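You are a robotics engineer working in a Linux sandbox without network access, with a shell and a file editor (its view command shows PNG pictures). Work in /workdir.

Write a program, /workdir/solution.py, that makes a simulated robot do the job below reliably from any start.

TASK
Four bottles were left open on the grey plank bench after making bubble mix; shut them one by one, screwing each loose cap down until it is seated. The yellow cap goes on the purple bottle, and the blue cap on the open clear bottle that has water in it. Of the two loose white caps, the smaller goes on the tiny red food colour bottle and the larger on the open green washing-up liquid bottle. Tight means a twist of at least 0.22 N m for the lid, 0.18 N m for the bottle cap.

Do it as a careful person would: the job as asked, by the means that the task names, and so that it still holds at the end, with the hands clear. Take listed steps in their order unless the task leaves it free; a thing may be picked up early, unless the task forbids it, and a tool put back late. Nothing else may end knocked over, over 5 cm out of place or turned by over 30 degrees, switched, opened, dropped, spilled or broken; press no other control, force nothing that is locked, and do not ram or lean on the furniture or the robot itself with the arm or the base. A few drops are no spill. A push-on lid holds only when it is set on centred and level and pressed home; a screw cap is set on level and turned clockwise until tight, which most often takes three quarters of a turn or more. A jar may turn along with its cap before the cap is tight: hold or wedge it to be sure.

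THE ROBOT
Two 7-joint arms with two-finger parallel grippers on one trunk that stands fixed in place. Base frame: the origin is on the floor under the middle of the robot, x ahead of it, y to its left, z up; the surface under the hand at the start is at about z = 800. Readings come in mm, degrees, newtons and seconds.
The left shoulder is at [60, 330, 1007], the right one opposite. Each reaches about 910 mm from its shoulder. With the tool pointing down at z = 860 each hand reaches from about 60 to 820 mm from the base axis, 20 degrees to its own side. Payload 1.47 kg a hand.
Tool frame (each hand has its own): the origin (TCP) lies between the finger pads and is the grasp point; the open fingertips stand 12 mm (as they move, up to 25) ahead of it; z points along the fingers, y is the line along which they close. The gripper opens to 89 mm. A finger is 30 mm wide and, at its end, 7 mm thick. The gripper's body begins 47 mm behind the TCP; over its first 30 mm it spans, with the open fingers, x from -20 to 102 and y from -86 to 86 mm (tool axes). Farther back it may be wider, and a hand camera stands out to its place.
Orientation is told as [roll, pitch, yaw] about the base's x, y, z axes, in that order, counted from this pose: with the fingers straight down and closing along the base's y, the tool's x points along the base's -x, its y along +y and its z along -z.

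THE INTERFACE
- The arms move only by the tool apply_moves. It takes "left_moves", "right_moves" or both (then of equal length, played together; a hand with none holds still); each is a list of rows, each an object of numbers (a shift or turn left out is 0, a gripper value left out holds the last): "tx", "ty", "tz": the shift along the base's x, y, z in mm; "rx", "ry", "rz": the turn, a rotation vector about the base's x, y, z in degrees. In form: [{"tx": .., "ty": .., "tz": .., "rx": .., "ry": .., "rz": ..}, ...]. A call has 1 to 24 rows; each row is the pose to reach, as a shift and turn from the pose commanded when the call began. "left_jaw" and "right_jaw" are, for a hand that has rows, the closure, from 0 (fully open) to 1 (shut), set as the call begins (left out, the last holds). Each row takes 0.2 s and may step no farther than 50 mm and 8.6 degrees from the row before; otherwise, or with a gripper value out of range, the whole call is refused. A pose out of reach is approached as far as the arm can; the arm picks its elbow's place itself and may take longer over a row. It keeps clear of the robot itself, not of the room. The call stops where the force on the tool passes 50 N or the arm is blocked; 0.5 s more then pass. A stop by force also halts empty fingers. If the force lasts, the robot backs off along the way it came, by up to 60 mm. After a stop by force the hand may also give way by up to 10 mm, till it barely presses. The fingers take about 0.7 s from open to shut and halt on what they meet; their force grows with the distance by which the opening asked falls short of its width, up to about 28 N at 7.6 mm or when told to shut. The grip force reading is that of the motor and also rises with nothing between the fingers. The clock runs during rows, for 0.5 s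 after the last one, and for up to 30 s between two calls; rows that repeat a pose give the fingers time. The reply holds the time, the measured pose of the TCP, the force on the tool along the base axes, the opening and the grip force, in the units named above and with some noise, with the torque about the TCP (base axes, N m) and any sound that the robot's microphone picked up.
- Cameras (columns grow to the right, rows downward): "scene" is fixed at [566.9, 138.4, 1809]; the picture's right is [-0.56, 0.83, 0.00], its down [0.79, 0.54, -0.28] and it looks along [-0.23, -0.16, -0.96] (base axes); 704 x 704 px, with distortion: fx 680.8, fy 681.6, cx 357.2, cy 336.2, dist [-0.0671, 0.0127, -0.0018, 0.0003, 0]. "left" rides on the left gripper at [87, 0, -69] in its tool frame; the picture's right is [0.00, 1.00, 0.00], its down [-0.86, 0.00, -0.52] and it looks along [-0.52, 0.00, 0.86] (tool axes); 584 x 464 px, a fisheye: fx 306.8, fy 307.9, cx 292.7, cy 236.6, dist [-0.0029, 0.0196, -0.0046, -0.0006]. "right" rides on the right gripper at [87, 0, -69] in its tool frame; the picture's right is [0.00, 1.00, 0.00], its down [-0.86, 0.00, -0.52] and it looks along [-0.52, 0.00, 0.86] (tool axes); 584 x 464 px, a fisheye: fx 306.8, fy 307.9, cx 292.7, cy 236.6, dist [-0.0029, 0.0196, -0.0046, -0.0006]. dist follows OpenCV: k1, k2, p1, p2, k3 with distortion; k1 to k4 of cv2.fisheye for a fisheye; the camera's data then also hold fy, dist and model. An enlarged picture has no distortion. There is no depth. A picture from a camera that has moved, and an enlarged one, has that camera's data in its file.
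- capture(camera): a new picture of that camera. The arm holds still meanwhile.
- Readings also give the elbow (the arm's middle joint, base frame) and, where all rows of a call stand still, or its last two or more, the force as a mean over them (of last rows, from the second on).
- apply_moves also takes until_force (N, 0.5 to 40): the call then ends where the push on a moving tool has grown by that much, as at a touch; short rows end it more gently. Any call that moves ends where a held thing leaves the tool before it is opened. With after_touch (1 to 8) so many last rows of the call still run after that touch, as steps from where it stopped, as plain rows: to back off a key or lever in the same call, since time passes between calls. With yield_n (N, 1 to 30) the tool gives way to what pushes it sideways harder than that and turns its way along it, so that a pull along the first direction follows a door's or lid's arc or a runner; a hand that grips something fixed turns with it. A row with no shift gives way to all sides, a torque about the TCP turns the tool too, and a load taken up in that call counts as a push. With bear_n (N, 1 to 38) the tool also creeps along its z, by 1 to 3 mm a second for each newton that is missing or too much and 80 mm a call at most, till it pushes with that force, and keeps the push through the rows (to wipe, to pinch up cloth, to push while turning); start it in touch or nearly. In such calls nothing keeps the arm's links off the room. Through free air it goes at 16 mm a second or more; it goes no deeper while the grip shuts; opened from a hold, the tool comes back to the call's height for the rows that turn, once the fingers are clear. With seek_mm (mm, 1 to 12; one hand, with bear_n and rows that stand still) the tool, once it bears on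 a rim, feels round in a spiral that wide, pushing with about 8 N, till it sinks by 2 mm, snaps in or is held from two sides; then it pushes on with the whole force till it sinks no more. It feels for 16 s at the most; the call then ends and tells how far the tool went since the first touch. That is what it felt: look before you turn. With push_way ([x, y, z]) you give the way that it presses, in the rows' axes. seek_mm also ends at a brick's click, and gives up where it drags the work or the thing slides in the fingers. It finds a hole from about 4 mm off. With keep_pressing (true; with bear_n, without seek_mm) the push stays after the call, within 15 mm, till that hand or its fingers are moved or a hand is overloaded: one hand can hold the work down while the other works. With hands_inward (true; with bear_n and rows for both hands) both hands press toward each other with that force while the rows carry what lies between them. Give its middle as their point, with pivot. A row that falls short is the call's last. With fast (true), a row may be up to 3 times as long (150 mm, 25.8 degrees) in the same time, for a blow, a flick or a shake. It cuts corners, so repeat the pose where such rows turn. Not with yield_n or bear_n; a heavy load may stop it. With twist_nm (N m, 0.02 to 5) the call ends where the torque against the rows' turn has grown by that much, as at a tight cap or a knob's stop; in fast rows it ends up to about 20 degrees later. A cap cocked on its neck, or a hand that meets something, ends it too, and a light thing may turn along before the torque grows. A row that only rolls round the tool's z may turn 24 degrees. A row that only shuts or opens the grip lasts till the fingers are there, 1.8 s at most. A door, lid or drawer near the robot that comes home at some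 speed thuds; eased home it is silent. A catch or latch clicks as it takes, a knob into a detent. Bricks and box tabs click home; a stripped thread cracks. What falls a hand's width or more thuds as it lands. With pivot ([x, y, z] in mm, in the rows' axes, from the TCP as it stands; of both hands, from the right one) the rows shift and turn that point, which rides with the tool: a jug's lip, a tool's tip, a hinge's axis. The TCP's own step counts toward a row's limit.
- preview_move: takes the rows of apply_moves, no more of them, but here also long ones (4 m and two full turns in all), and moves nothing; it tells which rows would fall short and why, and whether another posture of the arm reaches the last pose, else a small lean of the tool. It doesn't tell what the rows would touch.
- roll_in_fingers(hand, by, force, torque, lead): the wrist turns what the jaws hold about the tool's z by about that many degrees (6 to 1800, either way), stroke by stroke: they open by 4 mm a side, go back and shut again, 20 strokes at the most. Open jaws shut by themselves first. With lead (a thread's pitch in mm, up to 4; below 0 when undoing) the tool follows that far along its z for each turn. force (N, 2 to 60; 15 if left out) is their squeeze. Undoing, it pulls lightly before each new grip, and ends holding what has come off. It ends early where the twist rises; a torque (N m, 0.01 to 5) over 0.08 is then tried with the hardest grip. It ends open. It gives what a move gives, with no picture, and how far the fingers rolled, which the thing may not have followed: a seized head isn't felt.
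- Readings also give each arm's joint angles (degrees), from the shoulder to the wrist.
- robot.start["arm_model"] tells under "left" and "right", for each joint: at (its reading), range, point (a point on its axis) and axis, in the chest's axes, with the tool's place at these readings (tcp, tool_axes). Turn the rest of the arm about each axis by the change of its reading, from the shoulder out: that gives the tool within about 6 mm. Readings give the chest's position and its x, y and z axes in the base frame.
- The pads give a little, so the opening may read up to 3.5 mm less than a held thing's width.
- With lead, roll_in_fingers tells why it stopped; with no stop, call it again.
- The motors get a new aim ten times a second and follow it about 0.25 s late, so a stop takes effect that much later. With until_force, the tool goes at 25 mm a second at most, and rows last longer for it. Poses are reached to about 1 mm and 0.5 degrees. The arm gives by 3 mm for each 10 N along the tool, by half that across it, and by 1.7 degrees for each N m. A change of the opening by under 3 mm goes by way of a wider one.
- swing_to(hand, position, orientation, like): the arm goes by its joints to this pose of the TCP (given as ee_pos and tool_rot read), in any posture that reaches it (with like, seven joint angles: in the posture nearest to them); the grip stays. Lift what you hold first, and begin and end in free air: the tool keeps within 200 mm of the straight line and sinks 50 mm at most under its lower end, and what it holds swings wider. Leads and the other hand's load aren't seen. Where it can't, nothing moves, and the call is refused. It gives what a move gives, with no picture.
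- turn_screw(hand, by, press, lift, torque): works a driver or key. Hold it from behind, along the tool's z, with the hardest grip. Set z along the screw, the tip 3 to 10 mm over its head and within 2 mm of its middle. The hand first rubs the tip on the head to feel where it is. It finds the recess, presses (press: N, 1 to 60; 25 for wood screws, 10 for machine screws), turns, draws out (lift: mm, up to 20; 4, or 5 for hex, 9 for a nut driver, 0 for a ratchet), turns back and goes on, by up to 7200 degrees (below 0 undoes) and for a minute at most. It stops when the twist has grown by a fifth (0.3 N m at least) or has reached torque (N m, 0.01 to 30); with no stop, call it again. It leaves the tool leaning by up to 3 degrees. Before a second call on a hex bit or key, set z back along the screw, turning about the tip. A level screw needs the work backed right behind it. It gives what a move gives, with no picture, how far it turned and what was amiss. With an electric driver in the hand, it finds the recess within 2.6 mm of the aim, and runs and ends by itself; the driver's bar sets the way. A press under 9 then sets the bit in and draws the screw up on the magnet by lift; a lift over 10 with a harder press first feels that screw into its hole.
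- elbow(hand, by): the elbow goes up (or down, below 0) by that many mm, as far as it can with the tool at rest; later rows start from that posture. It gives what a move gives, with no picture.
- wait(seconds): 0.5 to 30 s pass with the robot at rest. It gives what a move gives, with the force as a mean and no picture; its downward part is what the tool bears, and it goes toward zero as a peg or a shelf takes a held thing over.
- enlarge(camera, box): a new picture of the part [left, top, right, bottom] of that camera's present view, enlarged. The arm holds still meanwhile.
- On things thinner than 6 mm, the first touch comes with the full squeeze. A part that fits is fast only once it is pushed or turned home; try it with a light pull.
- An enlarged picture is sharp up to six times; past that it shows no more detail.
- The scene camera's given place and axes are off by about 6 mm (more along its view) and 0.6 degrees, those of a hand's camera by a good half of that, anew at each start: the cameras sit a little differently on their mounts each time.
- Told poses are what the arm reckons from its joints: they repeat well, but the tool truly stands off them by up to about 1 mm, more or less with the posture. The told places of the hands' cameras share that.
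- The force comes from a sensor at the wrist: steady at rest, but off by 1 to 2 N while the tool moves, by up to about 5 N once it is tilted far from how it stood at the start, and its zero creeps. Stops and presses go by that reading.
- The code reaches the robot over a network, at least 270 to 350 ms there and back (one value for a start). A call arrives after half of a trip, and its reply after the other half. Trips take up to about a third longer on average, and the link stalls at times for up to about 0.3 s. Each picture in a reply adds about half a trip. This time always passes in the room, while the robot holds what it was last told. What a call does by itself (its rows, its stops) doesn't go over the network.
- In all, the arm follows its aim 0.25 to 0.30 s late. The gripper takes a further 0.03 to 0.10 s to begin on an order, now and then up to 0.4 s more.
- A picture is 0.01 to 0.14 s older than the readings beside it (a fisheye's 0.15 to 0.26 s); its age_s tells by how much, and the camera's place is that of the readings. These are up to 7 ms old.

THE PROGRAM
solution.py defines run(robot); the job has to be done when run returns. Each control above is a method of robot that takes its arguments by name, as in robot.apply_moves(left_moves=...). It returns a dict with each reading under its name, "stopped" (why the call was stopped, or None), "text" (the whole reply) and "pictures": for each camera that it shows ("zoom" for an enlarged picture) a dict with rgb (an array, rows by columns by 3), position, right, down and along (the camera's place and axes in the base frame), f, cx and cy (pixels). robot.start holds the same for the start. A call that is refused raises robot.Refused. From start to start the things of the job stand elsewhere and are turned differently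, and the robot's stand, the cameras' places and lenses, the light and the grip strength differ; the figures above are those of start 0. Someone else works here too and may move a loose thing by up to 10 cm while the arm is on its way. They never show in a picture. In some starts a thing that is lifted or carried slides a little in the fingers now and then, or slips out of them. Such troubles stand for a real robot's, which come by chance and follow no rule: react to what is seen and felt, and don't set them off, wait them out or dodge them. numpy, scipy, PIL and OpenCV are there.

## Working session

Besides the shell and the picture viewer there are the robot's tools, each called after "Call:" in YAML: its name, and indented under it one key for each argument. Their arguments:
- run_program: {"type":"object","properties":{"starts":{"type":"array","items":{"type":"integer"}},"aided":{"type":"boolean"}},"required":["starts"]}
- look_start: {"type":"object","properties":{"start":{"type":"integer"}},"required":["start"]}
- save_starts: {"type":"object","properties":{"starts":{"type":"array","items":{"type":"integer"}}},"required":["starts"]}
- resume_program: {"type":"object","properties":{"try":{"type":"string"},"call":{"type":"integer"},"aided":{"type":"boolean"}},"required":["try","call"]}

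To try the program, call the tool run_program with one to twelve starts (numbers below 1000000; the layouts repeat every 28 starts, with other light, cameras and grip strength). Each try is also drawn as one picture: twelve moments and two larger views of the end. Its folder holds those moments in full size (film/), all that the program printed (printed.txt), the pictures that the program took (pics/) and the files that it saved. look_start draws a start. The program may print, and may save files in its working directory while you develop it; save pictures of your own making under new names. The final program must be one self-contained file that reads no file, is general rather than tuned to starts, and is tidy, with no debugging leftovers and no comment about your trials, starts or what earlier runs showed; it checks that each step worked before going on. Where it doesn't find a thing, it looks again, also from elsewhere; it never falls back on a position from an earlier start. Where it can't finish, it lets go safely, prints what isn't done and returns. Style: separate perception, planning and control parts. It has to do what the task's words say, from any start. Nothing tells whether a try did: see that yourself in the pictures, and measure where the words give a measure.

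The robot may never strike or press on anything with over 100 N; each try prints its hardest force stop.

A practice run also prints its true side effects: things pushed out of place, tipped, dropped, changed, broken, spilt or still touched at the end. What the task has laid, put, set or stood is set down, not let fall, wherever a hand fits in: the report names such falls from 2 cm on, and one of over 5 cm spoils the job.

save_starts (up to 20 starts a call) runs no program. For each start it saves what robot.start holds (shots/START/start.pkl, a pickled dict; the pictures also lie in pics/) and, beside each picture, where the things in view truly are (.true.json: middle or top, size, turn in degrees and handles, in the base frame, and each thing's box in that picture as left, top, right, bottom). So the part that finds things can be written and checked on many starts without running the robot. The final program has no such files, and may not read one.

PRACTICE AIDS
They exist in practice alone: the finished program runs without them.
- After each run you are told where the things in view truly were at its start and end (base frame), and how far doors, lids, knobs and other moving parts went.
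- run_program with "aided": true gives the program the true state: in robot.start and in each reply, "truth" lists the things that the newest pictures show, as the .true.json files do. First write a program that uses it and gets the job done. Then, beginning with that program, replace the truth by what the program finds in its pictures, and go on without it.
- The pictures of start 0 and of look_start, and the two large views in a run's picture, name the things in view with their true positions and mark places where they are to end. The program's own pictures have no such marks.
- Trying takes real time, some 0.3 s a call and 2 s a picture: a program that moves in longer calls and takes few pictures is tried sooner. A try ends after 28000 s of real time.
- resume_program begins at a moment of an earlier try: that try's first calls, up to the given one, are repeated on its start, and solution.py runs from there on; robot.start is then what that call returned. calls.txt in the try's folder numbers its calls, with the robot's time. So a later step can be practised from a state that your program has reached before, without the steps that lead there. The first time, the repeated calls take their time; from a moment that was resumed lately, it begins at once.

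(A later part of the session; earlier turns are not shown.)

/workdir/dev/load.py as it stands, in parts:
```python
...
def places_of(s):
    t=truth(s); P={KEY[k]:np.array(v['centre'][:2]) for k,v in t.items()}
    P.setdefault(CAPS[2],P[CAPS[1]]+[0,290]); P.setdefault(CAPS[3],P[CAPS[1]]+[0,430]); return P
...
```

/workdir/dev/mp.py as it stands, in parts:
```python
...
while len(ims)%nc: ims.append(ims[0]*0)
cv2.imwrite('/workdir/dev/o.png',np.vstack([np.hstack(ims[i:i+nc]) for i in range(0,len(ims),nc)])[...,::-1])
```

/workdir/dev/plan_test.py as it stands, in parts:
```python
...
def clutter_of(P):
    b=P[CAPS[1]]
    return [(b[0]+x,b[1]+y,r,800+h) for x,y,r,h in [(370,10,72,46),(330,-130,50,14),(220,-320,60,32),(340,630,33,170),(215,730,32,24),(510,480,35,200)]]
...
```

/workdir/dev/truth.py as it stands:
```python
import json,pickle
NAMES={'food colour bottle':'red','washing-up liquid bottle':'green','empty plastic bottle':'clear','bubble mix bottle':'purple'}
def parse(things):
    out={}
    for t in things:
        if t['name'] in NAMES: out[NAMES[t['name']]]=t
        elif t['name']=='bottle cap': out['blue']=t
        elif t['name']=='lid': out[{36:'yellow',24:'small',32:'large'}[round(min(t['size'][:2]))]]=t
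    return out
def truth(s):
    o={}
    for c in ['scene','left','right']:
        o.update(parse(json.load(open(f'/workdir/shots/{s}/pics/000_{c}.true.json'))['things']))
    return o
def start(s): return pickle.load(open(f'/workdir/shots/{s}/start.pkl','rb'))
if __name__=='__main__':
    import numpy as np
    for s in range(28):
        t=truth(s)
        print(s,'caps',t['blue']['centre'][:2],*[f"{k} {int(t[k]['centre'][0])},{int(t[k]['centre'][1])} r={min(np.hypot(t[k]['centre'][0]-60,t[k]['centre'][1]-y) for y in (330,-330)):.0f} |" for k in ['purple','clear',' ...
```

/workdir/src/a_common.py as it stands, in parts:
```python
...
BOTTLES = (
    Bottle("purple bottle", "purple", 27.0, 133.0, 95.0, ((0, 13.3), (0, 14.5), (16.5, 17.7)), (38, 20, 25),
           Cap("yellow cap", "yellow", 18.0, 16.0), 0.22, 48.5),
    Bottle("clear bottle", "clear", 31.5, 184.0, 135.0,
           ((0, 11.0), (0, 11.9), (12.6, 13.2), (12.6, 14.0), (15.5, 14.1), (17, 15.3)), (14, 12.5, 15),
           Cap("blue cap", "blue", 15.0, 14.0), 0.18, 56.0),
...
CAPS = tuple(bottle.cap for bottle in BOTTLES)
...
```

```bash
cd /workdir && cat src/e_job.py && cat dev/z_log.py dev/build.sh dev/load.py dev/plan_test.py
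```

```text
# ======================================================================================
# Control: the job
# ======================================================================================

PITCH = 3.0               # lead of the threads
TWIST_MARGIN = 0.08       # twist beyond the least that counts as tight, N m


def note(*words):
    pass


class Job:
    def __init__(self, robot):
        self.link = Link(robot)
        self.planner = Planner(robot.start)
        self.eyes = Eyes(self.link)
        self.hands = {side: Hand(self.link, side, self.planner.arms[side]) for side in SIDES}
        self.places, self.clutter = {}, []
        self.capped, self.tight = set(), set()

    def looks(self, thing):
        return looks_of(thing, thing in self.capped)

    def park(self, hand):
        place = self.planner.rest(hand.side)
        hand.swing(place, tool_axes(0.0), hand.arm.pointing_down(place, 0.0))

    def survey(self):
        wide = self.eyes.picture("scene")
        groups = {}
        for thing in BOTTLES + CAPS:
            sighting = self.eyes.search(wide, self.looks(thing), *BENCH_AREA)
            if sighting:
                groups[thing] = [sighting]
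                self.places[thing] = sighting.xy
        note("survey", [(t.name[:3], round(g[0].score, 2)) for t, g in groups.items()])
        for hand in self.hands.values():
            opaque = [xy for t, xy in self.places.items() if t in BOTTLES and t.colour != "clear"]
            xy = min(opaque, key=lambda xy: np.linalg.norm(xy - hand.arm.shoulder[:2]))
            out = xy - hand.arm.shoulder[:2]
            xy = hand.arm.shoulder[:2] + out * np.clip(np.linalg.norm(out), 420, 620) / np.linalg.norm(out)
            for twist in (-110.0, 0.0, 110.0):
                hand.face(at(xy, 1020.0), hand.arm.bearing(xy) + twist, within=1.5)
                picture = self.eyes.picture(hand.side)
                for thing, group in groups.items():
                    looks = self.looks(thing)
                    ray = at(self.places[thing], looks.top) - picture.pose[0]
                    if thing.colour != "clear" and np.linalg.norm(ray[:2]) < -1.3 * ray[2]:
                        sighting = self.eyes.spot(picture, looks, self.places[thing], 35.0)
                        group += [sighting] if sighting else []
            hand.face(self.planner.rest(hand.side), 0.0)
        self.eyes.rig.learn(groups.values())
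        for thing, group in groups.items():
            self.places[thing] = np.median([s.xy for s in group], 0)
            note(thing.name, len(group), self.places[thing], np.std([s.xy for s in group], 0), thing)
        note(self.eyes.rig.mounts)
        b = self.places[CAPS[1]]
        self.clutter = [(b[0]+x,b[1]+y,r,800+h) for x,y,r,h in [(370,10,72,46),(330,-130,50,14),(220,-320,60,32),(340,630,33,170),(215,730,32,24),(510,480,35,200)]]

    def refresh(self):
        """Look whether anything was moved; returns the things that were."""
        wide, moved = self.eyes.picture("scene"), []
        for thing, xy in self.places.items():
            looks = self.looks(thing)
            sighting = self.eyes.spot(wide, looks, xy, 8.0)
            if sighting and np.linalg.norm(sighting.xy - xy) < 4.0:
                continue
            sighting = self.eyes.search(wide, looks, xy, NUDGE)
            note("refresh", thing.name, xy, sighting and (sighting.xy, sighting.score))
            if sighting and np.linalg.norm(sighting.xy - xy) > 4.0:
                self.places[thing] = sighting.xy
                moved.append(thing)
        return moved

    def see(self, hand, looks, xy, within):
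        wide = self.eyes.picture(hand.side)
        return self.eyes.search(wide, looks, xy, within)

    def fetch(self, hand, cap):
        xy = self.places[cap]
        pick = self.planner.pick(hand.side, cap, xy, self.planner.obstacles(self.places, self.clutter, (cap,)))
        if pick is None:
            raise Setback(f"the {hand.side} hand has no room to take the {cap.name}")
        sightings = []
        for z in (TRAVEL_Z, cap.top + 42.0):
            hand.face(at(xy, z), pick.heading, opening=pick.opening, within=1.0)
            sighting = self.see(hand, self.looks(cap), xy, 20.0)
            note("cap seen", sighting and (sighting.xy, sighting.score), cap)
            if not sighting or np.linalg.norm(sighting.xy - xy) > 6.0:
                raise Setback(f"the {cap.name} is not where it was")
            xy = self.places[cap] = sighting.xy
            sightings.append(sighting)
        self.eyes.rig.learn([sightings])
        xy = sighting.xy
        note("cap at", [s.xy for s in sightings])
        hand.go(pick.position(cap, xy), tool_axes(pick.heading), within=0.4, step=15.0)
        if abs(hand.shut() - 2 * cap.radius) > 3.0:
            hand.open_to(pick.opening)
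            raise Setback(f"the fingers missed the {cap.name}")
        del self.places[cap]
        self.held(hand, cap)
        hand.go(at(xy, TRAVEL_Z))
        hand.go(at(self.planner.rest(hand.side) + [120, 0, 0], TRAVEL_Z))

    def held(self, hand, cap):
        position = hand.position
        looks = cap_looks(cap, position[2] - CAP_GRIP, 0.3)
        close = self.eyes.close_up(self.eyes.picture(hand.side), at(position, looks.top), 35.0)
        score, xy = find_near(close, looks, position[:2], 8.0)
        note("held", round(score, 2), (at(xy, 0) - at(position, 0)) @ hand.axes, hand.opening, cap)

    def take_hold(self, plan):
        hand, grip, bottle = self.hands[plan.holder], plan.grip, plan.grip.bottle
        xy = self.places[bottle]
        hand.swing(grip.overhead(xy), grip.axes, plan.posture)
        if self.refresh():
            raise Setback("something was moved")
        sighting = self.see(hand, self.looks(bottle), xy, 20.0)
        note("overhead", sighting and (sighting.xy, sighting.score), xy, bottle)
        hand.go(grip.stand_off(xy), grip.axes, opening=grip.opening)
        try:
            if self.refresh():
                raise Setback("something was moved")
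        except Setback:
            hand.go(grip.overhead(xy))
            raise
        hand.go(grip.position(xy), grip.axes, within=1.0, step=10.0)
        hand.open_to(bottle.squeeze)
        note("holding", hand.opening, hand.reading("finger_force"), hand.reading("wrist_force"), bottle)

    def carry(self, hand, grip, route):
        if len(route) < 2:
            return
        for xy in route:
            hand.go(grip.position(xy) + CARRY_LIFT * UP, grip.axes, within=2.0, step=12.0)
        hand.go(grip.position(route[-1]), grip.axes, within=1.0, step=3.0)
        note("carried", hand.reading("wrist_force"), grip.bottle)
        hand.open_to(2 * grip.bottle.radius + 8.0)
        hand.open_to(grip.bottle.squeeze)
        self.places[grip.bottle] = route[-1]

    def let_go(self, hand, grip):
        xy = self.places[grip.bottle]
        hand.open_to(grip.opening)
        hand.go(grip.stand_off(xy), step=15.0)
        hand.go(grip.overhead(xy))

    def set_on(self, hand, bottle, stroke):
        xy, cap = self.places[bottle], bottle.cap
        seat = bottle.top + SEAT_RISE + CAP_GRIP
        hand.face(at(xy, max(TRAVEL_Z, bottle.top + 82)), stroke[1])
        sightings = []
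        for heading in stroke[::-1]:
            hand.face(at(xy, bottle.top + 82), heading, within=1.0)
            sighting = self.see(hand, self.looks(bottle), xy, 12.0)
            note("neck", sighting and (sighting.xy, sighting.score), xy, bottle)
            sightings += [sighting] if sighting else []
        if not sightings:
            raise Setback(f"the mouth of the {bottle.name} is not seen")
        self.eyes.rig.learn([sightings])
        xy = self.places[bottle] = np.mean([s.xy for s in sightings], 0)
        note("neck", [s.xy for s in sightings])
        self.held(hand, cap)
        hand.go(at(xy, seat + 14.0), tool_axes(stroke[0]), within=0.3)
        stopped = hand.toward(at(xy, seat - 8.0), step=5.0, until_force=4.0)
        note("contact", stopped, hand.position - at(xy, seat), hand.reading("wrist_force"), cap)
        self.capped.add(bottle)

    def tighten(self, hand, bottle, stroke):
        xy, cap = self.places[bottle], bottle.cap
        goal, turned, first = bottle.tight + TWIST_MARGIN, 0.0, True
        zero = hand.reading("ft_torque")[2]
        near = False
        while turned < 1000.0:
            room = hand.heading - stroke[1]
            if room < 6.0:
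                z = hand.position[2]
                hand.open_to(2 * cap.radius + 10.0)
                hand.face(at(xy, z), stroke[0], within=0.5)
                zero = hand.reading("ft_torque")[2]
                hand.shut()
                note("regrip", hand.opening, hand.reading("wrist_force"), zero)
                continue
            before = hand.heading
            if near:
                hand.play([[0, 0, 0, 0, 0, -3.0]] * 2)
            else:
                angles = np.linspace(0.0, min(room, 190.0), int(np.ceil(min(room, 190.0) / 8.0)) + 1)[1:]
                rows = [[0, 0, 0 if first else -PITCH * a / 360, 0, 0, -a] for a in angles]
                near = hand.play(rows, twist_nm=0.08, **({"bear_n": 4.0} if first else {}))
                first = False
            turned += before - hand.heading
            twist = hand.reading("ft_torque")[2] - zero
            note("turn", round(turned), round(twist, 3), near, round(hand.position[2] - bottle.top, 1), hand.reading("wrist_force"), cap, bottle)
            if twist >= goal:
                self.tight.add(bottle)
                break
            near = twist > 0.06
        hand.open_to(2 * cap.radius + 14.0)
        hand.go(at(xy, hand.position[2] + HOVER))
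        sighting = self.see(hand, self.looks(bottle), xy, 12.0)
        note("seated", sighting and ((at(sighting.xy - xy, 0)) @ hand.axes, sighting.score), cap)
        hand.go(at(xy, max(TRAVEL_Z, hand.position[2])))
        hand.face(self.planner.rest(hand.side), 0.0)

    def shut(self, bottle):
        self.refresh()
        plan = next(self.planner.hold(bottle, self.places, self.clutter), None)
        if plan is None:
            raise Setback(f"no room to hold the {bottle.name}")
        note("plan", bottle.name, plan.holder, plan.grip.heading, np.array(plan.route).ravel(), np.array(plan.stroke))
        holder, capper = self.hands[plan.holder], self.hands[other(plan.holder)]
        if bottle.cap in self.places:
            self.fetch(capper, bottle.cap)
        self.take_hold(plan)
        self.carry(holder, plan.grip, plan.route)
        self.set_on(capper, bottle, plan.stroke)
        self.tighten(capper, bottle, plan.stroke)
        self.carry(holder, plan.grip, plan.route[::-1])
        self.let_go(holder, plan.grip)
        self.park(holder)


def run(robot):
    job = Job(robot)
    for hand in job.hands.values():
        job.park(hand)
    job.survey()
    for bottle in BOTTLES:
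        try:
            job.shut(bottle)
        except Setback as setback:
            print("SETBACK", bottle.name, setback)
            note("state", bottle, bottle.cap)
            job.eyes.picture("scene")
            if "no room" in str(setback):
                continue
            return

# ---------------- development logging (not part of the final program) ----------------
np.set_printoptions(precision=1, suppress=True, linewidth=250)
_NAMES = {'food colour bottle': 2, 'washing-up liquid bottle': 3, 'empty plastic bottle': 1, 'bubble mix bottle': 0}
_T, _IDS, _NOW = {}, {}, [0.0, 0]
def _parse(things):
    for t in things or []:
        k = _IDS.get(t.get('id'))
        if k is None:
            if t['name'] in _NAMES: k = BOTTLES[_NAMES[t['name']]]
            elif t['name'] == 'bottle cap': k = CAPS[1]
            elif t['name'] == 'lid': k = {36: CAPS[0], 24: CAPS[2], 32: CAPS[3]}.get(round(sorted(t['size'])[1]))
            if k is not None and t.get('id'): _IDS[t['id']] = k
        if k is not None: _T[k] = t
def note(*words):
    out = []
    for w in words:
        if isinstance(w, (Cap, Bottle)):
            t = _T.get(w)
            out.append(f"<{w.colour[:3]} {np.array(t['centre'])} y{t.get('yaw')} t{t.get('tilt')}>" if t else '')
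        else:
            out.append(str(w).replace('array', '').replace('np.float64', '').replace('  ', ' '))
    print(f"[{_NOW[1]} {_NOW[0]:.0f}s]", *out)
_call = Link.call
def _logged(self, name, **arguments):
    reply = _call(self, name, **arguments)
    _parse(reply.get('truth')); _NOW[0] = reply.get('t', _NOW[0]); _NOW[1] += 1
    if reply.get('heard'): note('HEARD', reply['heard'])
    if reply.get('stopped') and not (arguments.get('until_force') or arguments.get('twist_nm')): note('STOPPED', name, reply['stopped'])
    return reply
Link.call = _logged
#!/bin/bash
cd /workdir; cat src/[a-e]_*.py > solution.py; [ "$1" = final ] || cat dev/z_log.py >> solution.py; python -c "import ast;ast.parse(open('solution.py').read())"
import sys,time,pickle,json; sys.path.insert(0,'/workdir/dev')
from truth import *
import glob
exec(''.join(open(f).read() for f in sorted(glob.glob('/workdir/src/[a-e]_*.py'))))
KEY={'purple':BOTTLES[0],'clear':BOTTLES[1],'red':BOTTLES[2],'green':BOTTLES[3],'yellow':CAPS[0],'blue':CAPS[1],'small':CAPS[2],'large':CAPS[3]}
def places_of(s):
    t=truth(s); P={KEY[k]:np.array(v['centre'][:2]) for k,v in t.items()}
    P.setdefault(CAPS[2],P[CAPS[1]]+[0,290]); P.setdefault(CAPS[3],P[CAPS[1]]+[0,430]); return P
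def zero(): return {c:np.zeros(6) for c in ('scene','left','right')}
np.set_printoptions(precision=2,suppress=True,linewidth=200)
def load_pic(path,mounts=None,camera=None):
    d=json.load(open(path+'.json')); d={k:(np.array(v) if isinstance(v,list) else v) for k,v in d.items()}
    d['rgb']=np.ascontiguousarray(cv2.imread(path+'.png')[...,::-1])
    return Picture(camera or path.split('_')[-1].replace('zoom','scene'),d,mounts or zero())
exec(open('/workdir/dev/load.py').read())
def clutter_of(P):
    b=P[CAPS[1]]
    return [(b[0]+x,b[1]+y,r,800+h) for x,y,r,h in [(370,10,72,46),(330,-130,50,14),(220,-320,60,32),(340,630,33,170),(215,730,32,24),(510,480,35,200)]]
if __name__=='__main__':
  np.set_printoptions(precision=0)
  pl=Planner(start(0))
  for s in eval(sys.argv[1]):
    P=places_of(s); out=[]; pl.clutter=clutter_of(P)
    for b in BOTTLES:
        t=time.time(); r=pl.capping(b,P)
        if r is None: out.append(f'{b.colour} NONE {time.time()-t:.1f}s'); continue
        p,rel=r
        out.append(f"{b.colour[0]} {p.holder[0].upper()}{p.grip.heading:4.0f} mv{np.linalg.norm(np.diff(p.route,axis=0),axis=1).sum():4.0f} st{p.stroke[0]-p.stroke[1]:4.0f} {'REL%s%.0f'%(rel[0][0],np.linalg.norm(rel[1]-P[b.cap])) if rel else '   '} {time.time()-t:.0f}s")
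        del P[b.cap]
    print(s,' | '.join(out),flush=True)
```

```bash
cd /workdir && ls runs && awk '/^class Planner/,/^# Control: moving/' runs/015_start2/solution.py; cat dev/truth.py
```

```text
003_start0
004_start2
005_start2
006_start2
007_start2
008_start2
009_start2
010_start2
012_start2
013_start2
014_start2
015_start2
016_start2
017_start2
017_start3
017_start4
017_start5
017_start6
017_start7
class Planner:
    """Chooses grips and places that keep both arms clear of everything on the bench."""

    def __init__(self, start):
        self.arms = {side: Arm(start, side) for side in SIDES}

    def rest(self, side):
        """A place beside the work where a hand hides nothing from the scene camera."""
        shoulder = self.arms[side].shoulder
        return np.array([shoulder[0] + 290.0, shoulder[1] * 1.25, SWING_Z])

    @staticmethod
    def obstacles(places, clutter, without=()):
        columns = [c for thing, xy in places.items() if thing not in without for c in columns_of(thing, xy)]
        return np.array(columns + list(clutter)).reshape(-1, 4)

    # ---- picking a cap -----------------------------------------------------------------

    def pick(self, side, cap, xy, columns, dips=(90.0,)):
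        """The roomiest way for this hand to take a cap from the bench, or None."""
        arm, opening = self.arms[side], 2 * cap.radius + 20.0
        shape, options = hand_shape(opening), []
        for dip in dips:
            for twist in np.arange(-TWIST_LIMIT, TWIST_LIMIT + 1, 10.0):
                plan = PickPlan(side, arm.bearing(xy) + twist, dip, opening)
                low = plan.position(cap, xy)
                path = placed(shape, line(low, at(low, TRAVEL_Z)), tool_axes(plan.heading, dip))
                gap = gap_to_columns(path, columns).min()
                if gap > MARGIN:
                    options.append((min(gap, 30.0) - 0.02 * abs(twist) + 0.1 * dip, plan, low))
        for _, plan, low in sorted(options, key=lambda option: -option[0]):
            postures = [arm.pointing_down(p, plan.heading, plan.dip) for p in (low, at(low, TRAVEL_Z))]
            if all(q is not None for q in postures) and gap_to_columns(arm.links(postures[0]), columns) > MARGIN:
                return plan
        return None

    # ---- holding a bottle --------------------------------------------------------------

    def hold(self, bottle, places, clutter):
        """Plans for holding a bottle while it is capped, the most promising first."""
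        xy, cap = places[bottle], bottle.cap
        columns = self.obstacles(places, clutter, without=(bottle, cap))
        near_edge = min(place[0] for place in places.values())
        around_cap = self.obstacles(places, clutter, without=(cap,))
        relay = {side: self.pick(other(side), cap, places[cap], around_cap) is None for side in SIDES}
        options = []
        for heading in np.arange(-96.0, 97.0, 6.0):
            grip = SideGrip(bottle, heading)
            way_in = np.vstack([line(grip.overhead(xy), grip.stand_off(xy)),
                                line(grip.stand_off(xy), grip.position(xy))])
            gap = gap_to_columns(placed(hand_shape(grip.opening), way_in, grip.axes), columns).min()
            if gap < MARGIN:
                continue
            for route, length, room in self.routes(grip, xy, columns):
                for holder in SIDES:
                    reach = np.linalg.norm(route[-1] - self.arms[other(holder)].shoulder[:2])
                    if reach < 705.0 and min(stop[0] for stop in route) >= near_edge:
                        slant = abs(heading - self.arms[holder].bearing(xy))
                        cost = (length + 40.0 * (length > 0) + 120.0 * relay[holder] + 0.5 * slant
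                                + 8.0 * max(0.0, 28.0 - min(gap, room)) + 0.7 * max(0.0, reach - 630.0))
                        options.append((cost, holder, grip, route))
        postures = {}
        for _, holder, grip, route in sorted(options, key=lambda option: option[0]):
            key = holder, grip.heading
            if key not in postures:
                postures[key] = self.way_in(holder, grip, xy, columns)
            if postures[key] is None:
                continue
            above, gripping = postures[key]
            path = np.array([grip.position(place) for place in waypoints(route, 40.0)])
            joints = self.follow(holder, path, grip.axes, gripping, columns)
            stroke = None if joints is None else self.stroke(holder, grip, joints[-1], route[-1], columns)
            if stroke is not None:
                yield HoldPlan(holder, grip, above, route, stroke)

    @staticmethod
    def routes(grip, xy, columns):
        """Free ways (stops, length, least gap) to carry a bottle without turning the hand."""
        pitch, cells = 25.0, 12
        ahead, aside = direction(grip.heading)[:2], direction(grip.heading + 90.0)[:2]
        steps = pitch * np.arange(-cells, cells + 1)
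        grid = xy + steps[:, None, None] * ahead + steps[None, :, None] * aside
        hand = placed(hand_shape(2 * grip.bottle.radius), grip.position([0, 0]), grip.axes)
        load = np.vstack([hand, [0, 0, BENCH, grip.bottle.radius + 3.0]])
        room = np.array([gap_to_columns(load + np.pad(row, ((0, 0), (0, 2)))[:, None], columns) for row in grid])
        middle = np.array([cells, cells])
        yield [xy], 0.0, np.inf
        least = min(MARGIN + 4.0, room[cells, cells])
        for goal in np.argwhere(room > 2 * MARGIN):
            for corners in ([], [[goal[0], cells]], [[cells, goal[1]]]):
                stops = np.array([middle, *corners, goal])
                lengths = np.linalg.norm(np.diff(stops, axis=0), axis=1)
                gap = room[tuple(np.rint(waypoints(stops, 0.5)).astype(int).T)].min()
                if lengths.all() and gap >= least:
                    yield list(grid[tuple(stops.T)]), pitch * lengths.sum(), gap
                    break

    def follow(self, side, positions, axes, seed, columns):
        """Joint angles along a path if the arm's links stay clear all the way, else None."""
        arm = self.arms[side]
        joints, reached = arm.inverse(positions, axes, seed)
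        if not reached.all() or (joints[:, 5] < 15.0).any() or np.abs(np.diff(joints, axis=0)).max(initial=0) > 30:
            return None
        links = arm.links(joints)
        above_bench = (links[..., 2] - links[..., 3]).min() - BENCH
        idle = self.arms[other(side)].shoulder
        trunk = np.array([[idle[0], idle[1], 80.0, idle[2] + 300.0], [-100.0, 0.0, 60.0, 2500.0]])
        gap = min(above_bench, gap_to_columns(links, np.vstack([columns, trunk])).min())
        return joints if gap > 2 * MARGIN else None

    def way_in(self, side, grip, xy, columns):
        """Joint angles above the bottle and at the grip, or None."""
        path = np.vstack([line(grip.overhead(xy), grip.stand_off(xy), 40.0), grip.position(xy)])
        for seed in self.arms[side].from_the_side(grip.position(xy), grip.axes):
            joints = self.follow(side, path, grip.axes, seed, columns)
            if joints is not None:
                return joints[0], joints[-1]
        return None

    def stroke(self, holder, grip, holding, xy, columns):
        """The widest clockwise stroke that the capping hand has room for, or None."""
        bottle, arm = grip.bottle, self.arms[other(holder)]
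        seat = at(xy, bottle.top + SEAT_RISE + CAP_GRIP)
        bearing = arm.bearing(xy)
        postures = [arm.pointing_down(p, bearing) for p in (seat, at(xy, max(seat[2] + HOVER, TRAVEL_Z)))]
        if any(q is None for q in postures):
            return None
        holder_links = self.arms[holder].links(holding)
        holder_hand = placed(hand_shape(2 * bottle.radius), grip.position(xy), grip.axes)
        if gap_between(arm.links(np.array(postures)), np.vstack([holder_links[0], holder_hand])) < 3 * MARGIN:
            return None
        shape, best, run = hand_shape(2 * bottle.cap.radius + 10.0), [], []
        for heading in bearing + np.arange(TWIST_LIMIT, -TWIST_LIMIT - 1, -10.0):
            hand = placed(shape, line(seat - 4.0 * UP, at(xy, TRAVEL_Z), 25.0), tool_axes(heading))
            free = (gap_to_columns(hand, columns).min() > MARGIN and gap_between(hand[0], holder_hand) > 4.0
                    and gap_between(hand[0], holder_links) > 2 * MARGIN)
            run = run + [heading] if free else []
            best = max(best, run, key=len)
        if len(best) < 6:
            return None
        spare = max(0, len(best) - 19) // 2
        return best[spare], best[-1 - spare]


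# ======================================================================================
# Control: moving one hand
import json,pickle
NAMES={'food colour bottle':'red','washing-up liquid bottle':'green','empty plastic bottle':'clear','bubble mix bottle':'purple'}
def parse(things):
    out={}
    for t in things:
        if t['name'] in NAMES: out[NAMES[t['name']]]=t
        elif t['name']=='bottle cap': out['blue']=t
        elif t['name']=='lid': out[{36:'yellow',24:'small',32:'large'}[round(min(t['size'][:2]))]]=t
    return out
def truth(s):
    o={}
    for c in ['scene','left','right']:
        o.update(parse(json.load(open(f'/workdir/shots/{s}/pics/000_{c}.true.json'))['things']))
    return o
def start(s): return pickle.load(open(f'/workdir/shots/{s}/start.pkl','rb'))
if __name__=='__main__':
    import numpy as np
    for s in range(28):
        t=truth(s)
        print(s,'caps',t['blue']['centre'][:2],*[f"{k} {int(t[k]['centre'][0])},{int(t[k]['centre'][1])} r={min(np.hypot(t[k]['centre'][0]-60,t[k]['centre'][1]-y) for y in (330,-330)):.0f} |" for k in ['purple','clear','green','red']])
```

View /workdir/start0/pics/000_scene.png

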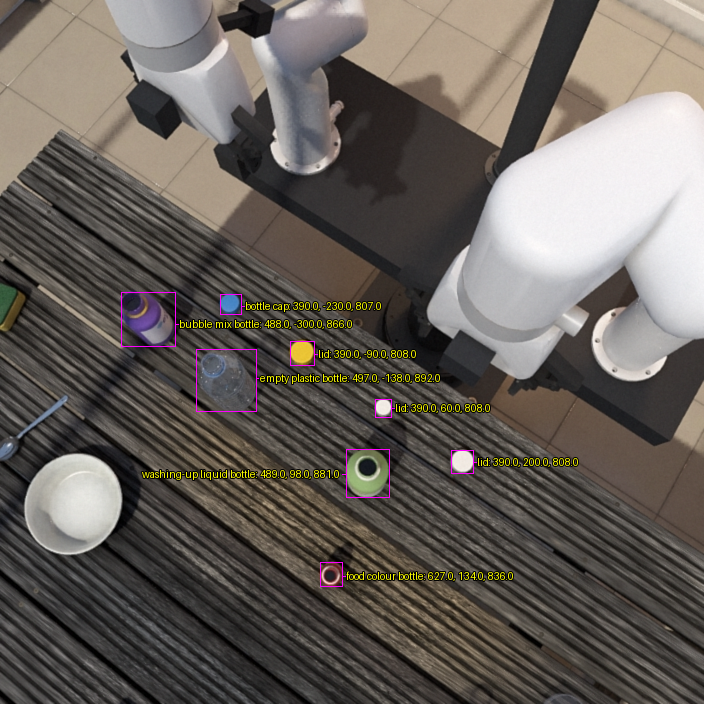

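```bash
cd /workdir && cat > dev/t12.py <<'EOF'
exec(open('/workdir/dev/plan_test.py').read().split("if __name__")[0])
img=np.full((900,1400,3),255,np.uint8)
def px(p): return (int(1400-(p[1]+450)),int(800-p[0]))
cols={'purple':(200,0,150),'clear':(200,200,0),'red':(0,0,255),'green':(0,160,0)}
for s in range(28):
    P=places_of(s); b=P[CAPS[1]]
    for t,xy in P.items():
        cv2.circle(img,px(xy-b),int(t.radius),cols.get(t.colour,(0,0,0)),1)
        if t in BOTTLES: cv2.putText(img,str(s),px(xy-b+[-4,8]),0,0.35,cols[t.colour])
    for side in (330,-330): cv2.circle(img,px(np.array([60,side])-b+[400,0]),3,(128,128,128),-1)
    print(s,b,end='; ')
for x,y,r,h in clutter_of(P): cv2.circle(img,px(np.array([x,y])-b),int(r),(0,128,255),2)
cv2.imwrite('/workdir/dev/o.png',img)
EOF
OMP_NUM_THREADS=1 python dev/t12.py; python - <<'EOF'
import json
for s in (3,9,17):
    for c in ('scene','left','right'):
        t=json.load(open(f'/workdir/shots/{s}/pics/000_{c}.true.json'))
        print(s,c,[(x['name'],x.get('centre'),x.get('size')) for x in t['things'] if x['name'] not in ('lid','bottle cap')][:14] if c=='scene' else '')
EOF
```

```text
0 [ 390. -230.]; 1 [ 440. -230.]; 2 [ 390. -230.]; 3 [ 490. -180.]; 4 [ 440. -280.]; 5 [ 490. -230.]; 6 [ 440. -230.]; 7 [ 440. -280.]; 8 [ 440. -230.]; 9 [ 390. -230.]; 10 [ 390. -230.]; 11 [ 440. -230.]; 12 [ 440. -180.]; 13 [ 440. -230.]; 14 [ 390. -180.]; 15 [ 440. -280.]; 16 [ 490. -280.]; 17 [ 440. -230.]; 18 [ 390. -230.]; 19 [ 390. -180.]; 20 [ 390. -280.]; 21 [ 490. -180.]; 22 [ 440. -180.]; 23 [ 440. -230.]; 24 [ 490. -280.]; 25 [ 390. -180.]; 26 [ 440. -230.]; 27 [ 390. -180.]; 3 scene [('food colour bottle', [782.0, 219.0, 836.0], [30.0, 30.0, 73.0]), ('washing-up liquid bottle', [771.0, 92.0, 881.0], [56.0, 56.0, 163.0]), ('empty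 plastic bottle', [604.0, -40.0, 892.0], [63.0, 63.0, 184.0]), ('bubble mix bottle', [594.0, -275.0, 866.0], [54.0, 54.0, 133.0])]
3 left 
3 right 
9 scene [('food colour bottle', [572.0, 295.0, 836.0], [30.0, 30.0, 73.0]), ('washing-up liquid bottle', [444.0, 104.0, 881.0], [56.0, 56.0, 163.0]), ('empty plastic bottle', [615.0, -46.0, 892.0], [63.0, 63.0, 184.0]), ('bubble mix bottle', [576.0, -246.0, 866.0], [54.0, 54.0, 133.0])]
9 left 
9 right 
17 scene [('food colour bottle', [628.0, 236.0, 836.0], [30.0, 30.0, 73.0]), ('washing-up liquid bottle', [629.0, -6.0, 881.0], [56.0, 56.0, 163.0]), ('empty plastic bottle', [575.0, -115.0, 892.0], [63.0, 63.0, 184.0]), ('bubble mix bottle', [515.0, -235.0, 866.0], [54.0, 54.0, 133.0])]
17 left 
17 right 
```

View /workdir/dev/o.png

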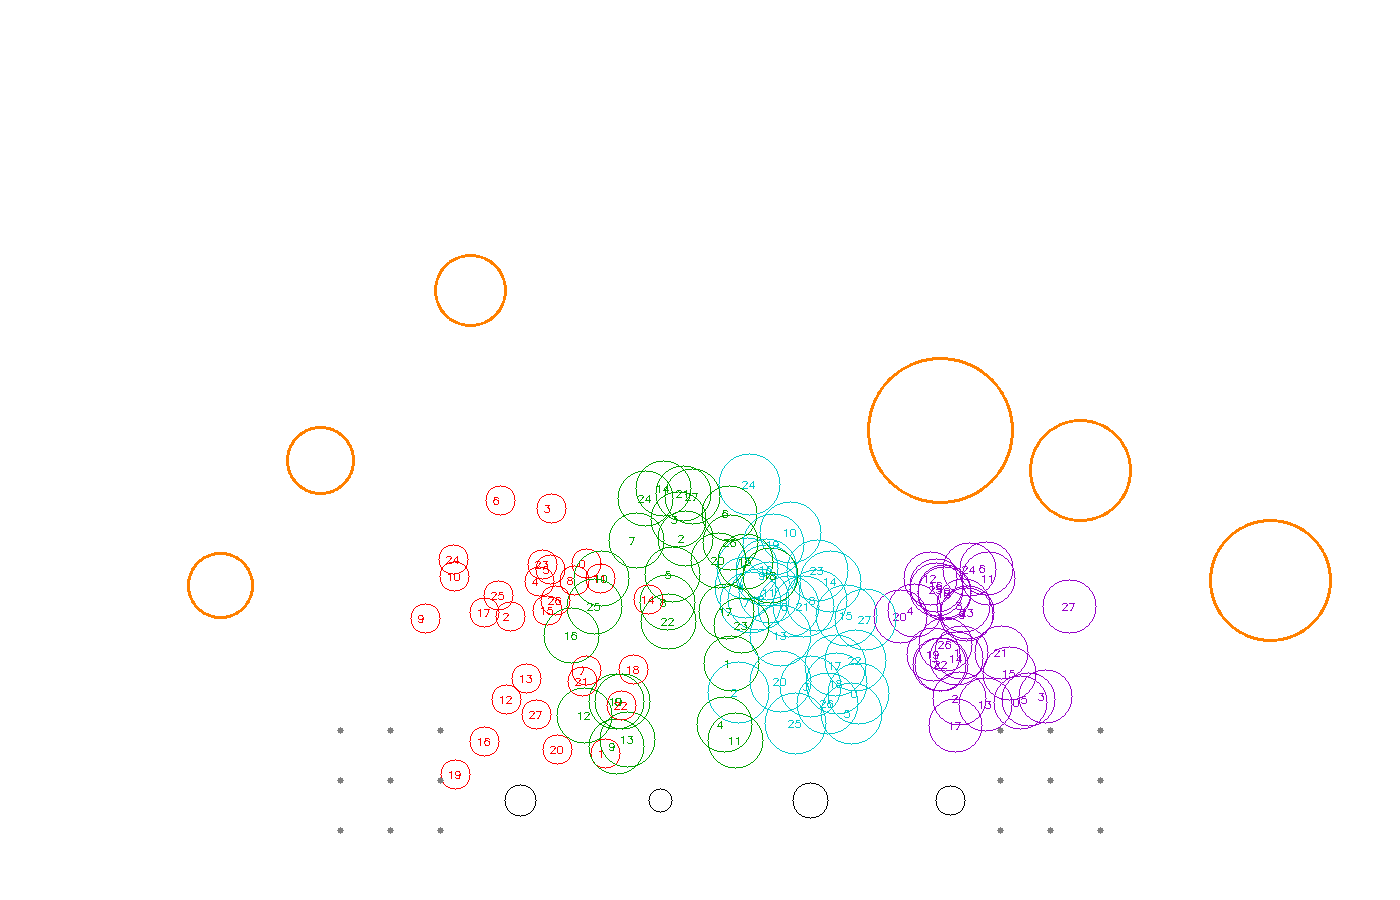

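```bash
cd /workdir && cat dev/x2.py | head -120; cat runs/017_start3/printed.txt | cut -c1-260 | head -60
```

```text
def run(robot):
    import time; t0=time.time()
    link=Link(robot); pl=Planner(robot.start); h=Hand(link,'right',pl.arms['right']); ax=tool_axes(60)
    xy=np.array([600.,-150]); h.face(at(xy,1120),60)
    for rep in range(2):
        out=[]; z=1120
        for dz in (20,8,5,5,5,5):
            z-=dz; h.shift([*(xy-h.position[:2]),-dz],Rotation.from_matrix(ax@h.axes.T).as_rotvec(degrees=True)*(dz==20),step=10,settle=1); out.append(h.position-at(xy,z))
        print('staged',*out, h.reading('tool_rot'))
        xy=xy+[-20,35]; h.face(at(xy,1120),60)
    p=h.position; c=np.zeros(3); out=[]
    for d in [(0,0,0),(0,0,0),(.5,0,0),(.5,0,0),(.5,0,0),(-.5,0,0),(-.5,0,0),(-.5,0,0),(0,.5,0),(0,.5,0),(0,.5,0),(0,-.5,0),(0,-.5,0),(0,-.5,0)]:
        h.play([[*d,0,0,0]]*2); c+=d; out.append(h.position-p-c)
    print('small',*out); print(t0,time.time()-t0,link.readings['t'])
staged [-0.4  0.6 -0.2] [ 0.4 -0.2  0.1] [ 0.4 -0.2  0.2] [-0.8  0.3  0.1] [ 0.8 -0.8 -0.1] [-0.6  0.1  0.3] [   0.     0.4 -120.3]
staged [ 0.3  0.8 -0.3] [-0.4 -0.5 -0.1] [ 1.   0.6 -0.5] [-0.2 -0.3 -0.4] [ 0.  -0.1  0.3] [ 0.2 -0.2 -0.1] [  -0.1   -0.2 -119.8]
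small [-0.1  0.1  0. ] [-0.1  0.1  0. ] [0.5 0.4 0. ] [0.  0.3 0.1] [0.5 0.7 0.2] [0.1 0.5 0.2] [0.6 0.6 0.1] [0.  0.1 0.2] [ 0.  -0.3  0.1] [0.  0.2 0.2] [-0.1 -0.3  0.3] [0.  0.2 0.3] [0.  0.7 0.3] [0.1 0.2 0.2]
1798051003.9326837 44.82812476158142 42.9
```

```bash
cd /workdir && cat runs/016_start2/printed.txt | cut -c1-260 | head -70; head -c 1500 runs/016_start2/calls.txt; ls runs/016_start2
```

```text
[5 121s] (0, 0) [ 0.8 -0.4 12.8] [ 0.8 -0.5 8.9] [-0.1 -0.1 -0.3] 18.193673610687256
[9 127s] (1, 0) [ 1.7 -0.4 13.1] [ 1.8 -0.4 8.8] [-0.2 -0.1 -0.3] 31.47920513153076
[13 133s] (-1, 0) [-0.4 -0.8 12.8] [-0.1 -0.6 8.8] [-0.4 -0.1 0.2] 44.96550989151001
[17 139s] (0, 1) [-0.1 1.2 13.7] [-0.6 1.3 4.3] [ 0. -0.3 -0.8] 59.27234745025635
[21 146s] (0, -1) [ 0. -1.3 13.1] [-0.2 -0.7 8.9] [ 0.1 0. -0.1] 72.30542421340942
[25 152s] (2, 0) [ 1.3 0.1 13.1] [2.1 0.2 9. ] [-0.3 0. -0.3] 86.18257808685303
[29 158s] (-2, 0) [-2.7 -0.1 13.6] [-2.6 -0.2 8.8] [-0.2 0. -0.3] 100.01738739013672
[32 163s] (0, 2) [ 0.2 2. 12.9] [0. 1.4 8.9] [ 0.  0.2 -0.9] 110.04257535934448
[36 169s] (0, -2) [-0.4 -2. 13. ] [ 0. -2.  8.8] [-0.1 -0.1 -0.4] 123.67066860198975
[41 192s] None t: 192.5
left_ee_pos: [486.6, -234.9, 848.8]
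left_tool_rot: [0.6, 75.0, 144.8]
left_wrist_force: [-1.6, -0.6, 1.5]
left_mean force: [-1.72, -0.48, 2.03]
left_ft_torque: [0.06, 0.13, 0.19]
left_width: 51.8
left_finger_force: 9.1
left_joint angles: [47.5, 38.4, 11.4, 105.3, -148.2, 44.5, 154.6]
left_e [3.3 0.9 9.1] [-1.2 -1.4 6.5] <pur [ 491. -238.  867.] y70.0 t0> <yel [ 496. -239.  941.] y25.0 t0> 187.32237792015076
[42 196s] None [3.3 2. 8.9] [ 0.5 -0.6 4.5] 198.6680772304535
[44 200s] [1.9 1.3 5.4] 101.69964925270659
[46 208s] -74.30000000000001 [ 0. 1. -1.] 222.2447793483734
[47 209s] -77.2 [-2. 3. -1.] <pur [ 491. -238.  867.] y70.0 t0> <yel [ 672. -290.  808.] y-3.0 t0>
[48 210s] -80.6 [-4. 1. -1.] <pur [ 491. -238.  867.] y70.0 t0> <yel [ 672. -290.  808.] y-3.0 t0>
[49 212s] -83.3 [ 0. 6. -1.] <pur [ 491. -238.  867.] y70.0 t0> <yel [ 672. -290.  808.] y-3.0 t0>
[50 213s] -86.4 [-1. 3. -1.] <pur [ 491. -238.  867.] y70.0 t0> <yel [ 672. -290.  808.] y-3.0 t0>
[51 214s] -89.4 [ 0. -1. -1.] <pur [ 491. -238.  867.] y70.0 t0> <yel [ 672. -290.  808.] y-3.0 t0>
[52 216s] -92.5 [-4. 0. -2.] <pur [ 491. -238.  867.] y70.0 t0> <yel [ 672. -290.  808.] y-3.0 t0>
[53 217s] -95.5 [-3. 0. -1.] <pur [ 491. -238.  867.] y70.0 t0> <yel [ 672. -290.  808.] y-3.0 t0>
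[54 218s] -98.3 [-2. -2. -1.] <pur [ 491. -238.  867.] y70.0 t0> <yel [ 672. -290.  808.] y-3.0 t0>
[55 220s] -101.3 [-6. -3. -1.] <pur [ 491. -238.  867.] y70.0 t0> <yel [ 672. -290.  808.] y-3.0 t0>
[56 221s] -104.4 [ 0. -1. -1.] <pur [ 491. -238.  867.] y70.0 t0> <yel [ 672. -290.  808.] y-3.0 t0>
[57 222s] -107.5 [-3. -1. -1.] <pur [ 491. -238.  867.] y70.0 t0> <yel [ 672. -290.  808.] y-3.0 t0>
[58 224s] -110.3 [-2. 1. -1.] <pur [ 491. -238.  867.] y70.0 t0> <yel [ 672. -290.  808.] y-3.0 t0>
[59 225s] -113.4 [-1. 0. -1.] <pur [ 491. -238.  867.] y70.0 t0> <yel [ 672. -290.  808.] y-3.0 t0>
[60 226s] -116.3 [0. 1. 0.] <pur [ 491. -238.  867.] y70.0 t0> <yel [ 672. -290.  808.] y-3.0 t0>
[60 226s] 258.54854917526245
1 3.4 s swing_to
2 6.9 s swing_to
3 7.4 s capture
4 8.5 s enlarge
5 10.2 s enlarge
6 11.4 s enlarge
7 12.6 s enlarge
8 13.5 s enlarge
9 14.5 s enlarge
10 15.5 s enlarge
11 16.6 s enlarge
12 18.8 s apply_moves
13 22.4 s apply_moves
14 22.8 s capture
15 27.2 s apply_moves
16 27.6 s capture
17 31.9 s apply_moves
18 32.4 s capture
19 36.4 s apply_moves
20 40.4 s apply_moves
21 40.7 s capture
22 45.1 s apply_moves
23 45.5 s capture
24 49.9 s apply_moves
25 50.3 s capture
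26 52.5 s apply_moves
27 55.8 s apply_moves
28 56.2 s capture
29 61.1 s apply_moves
30 62.7 s apply_moves
31 63.2 s capture
32 63.8 s enlarge
33 66.5 s apply_moves
34 68.2 s apply_moves
35 69.7 s apply_moves
36 70.0 s capture
37 70.7 s enlarge
38 72.7 s apply_moves
39 74.3 s apply_moves
40 76.0 s apply_moves
41 78.0 s apply_moves
42 78.5 s capture
43 79.1 s enlarge
44 81.4 s apply_moves
45 84.2 s apply_moves
46 87.9 s swing_to
47 88.2 s capture
48 88.9 s capture
49 89.5 s enlarge
50 92.0 s apply_moves
51 92.4 s capture
52 95.0 s apply_moves
53 96.8 s apply_moves
54 99.6 s apply_moves
55 101.1 s apply_moves
56 101.6 s capture
57 102.2 s enlarge
58 105.8 s apply_moves
59 109.5 s apply_moves
60 111.0 s apply_moves
61 111.3 s capture
62 111.9 s enlarge
63 112.6 s capture
64 113.1 s enlarge
65 114.6 s wait
66 116.3 s apply_moves
67 117.9 s apply_moves
68 119.5 s apply_moves
69 121.1 s apply_moves
70 122.6 s apply_moves
71 124.1 s apply_moves
72 125.6 s apply_moves
73 127.1 s apply_moves
74 128.7 s apply_moves
75 130.2 calls.txt
film
film.png
pics
printed.txt
solution.py
```

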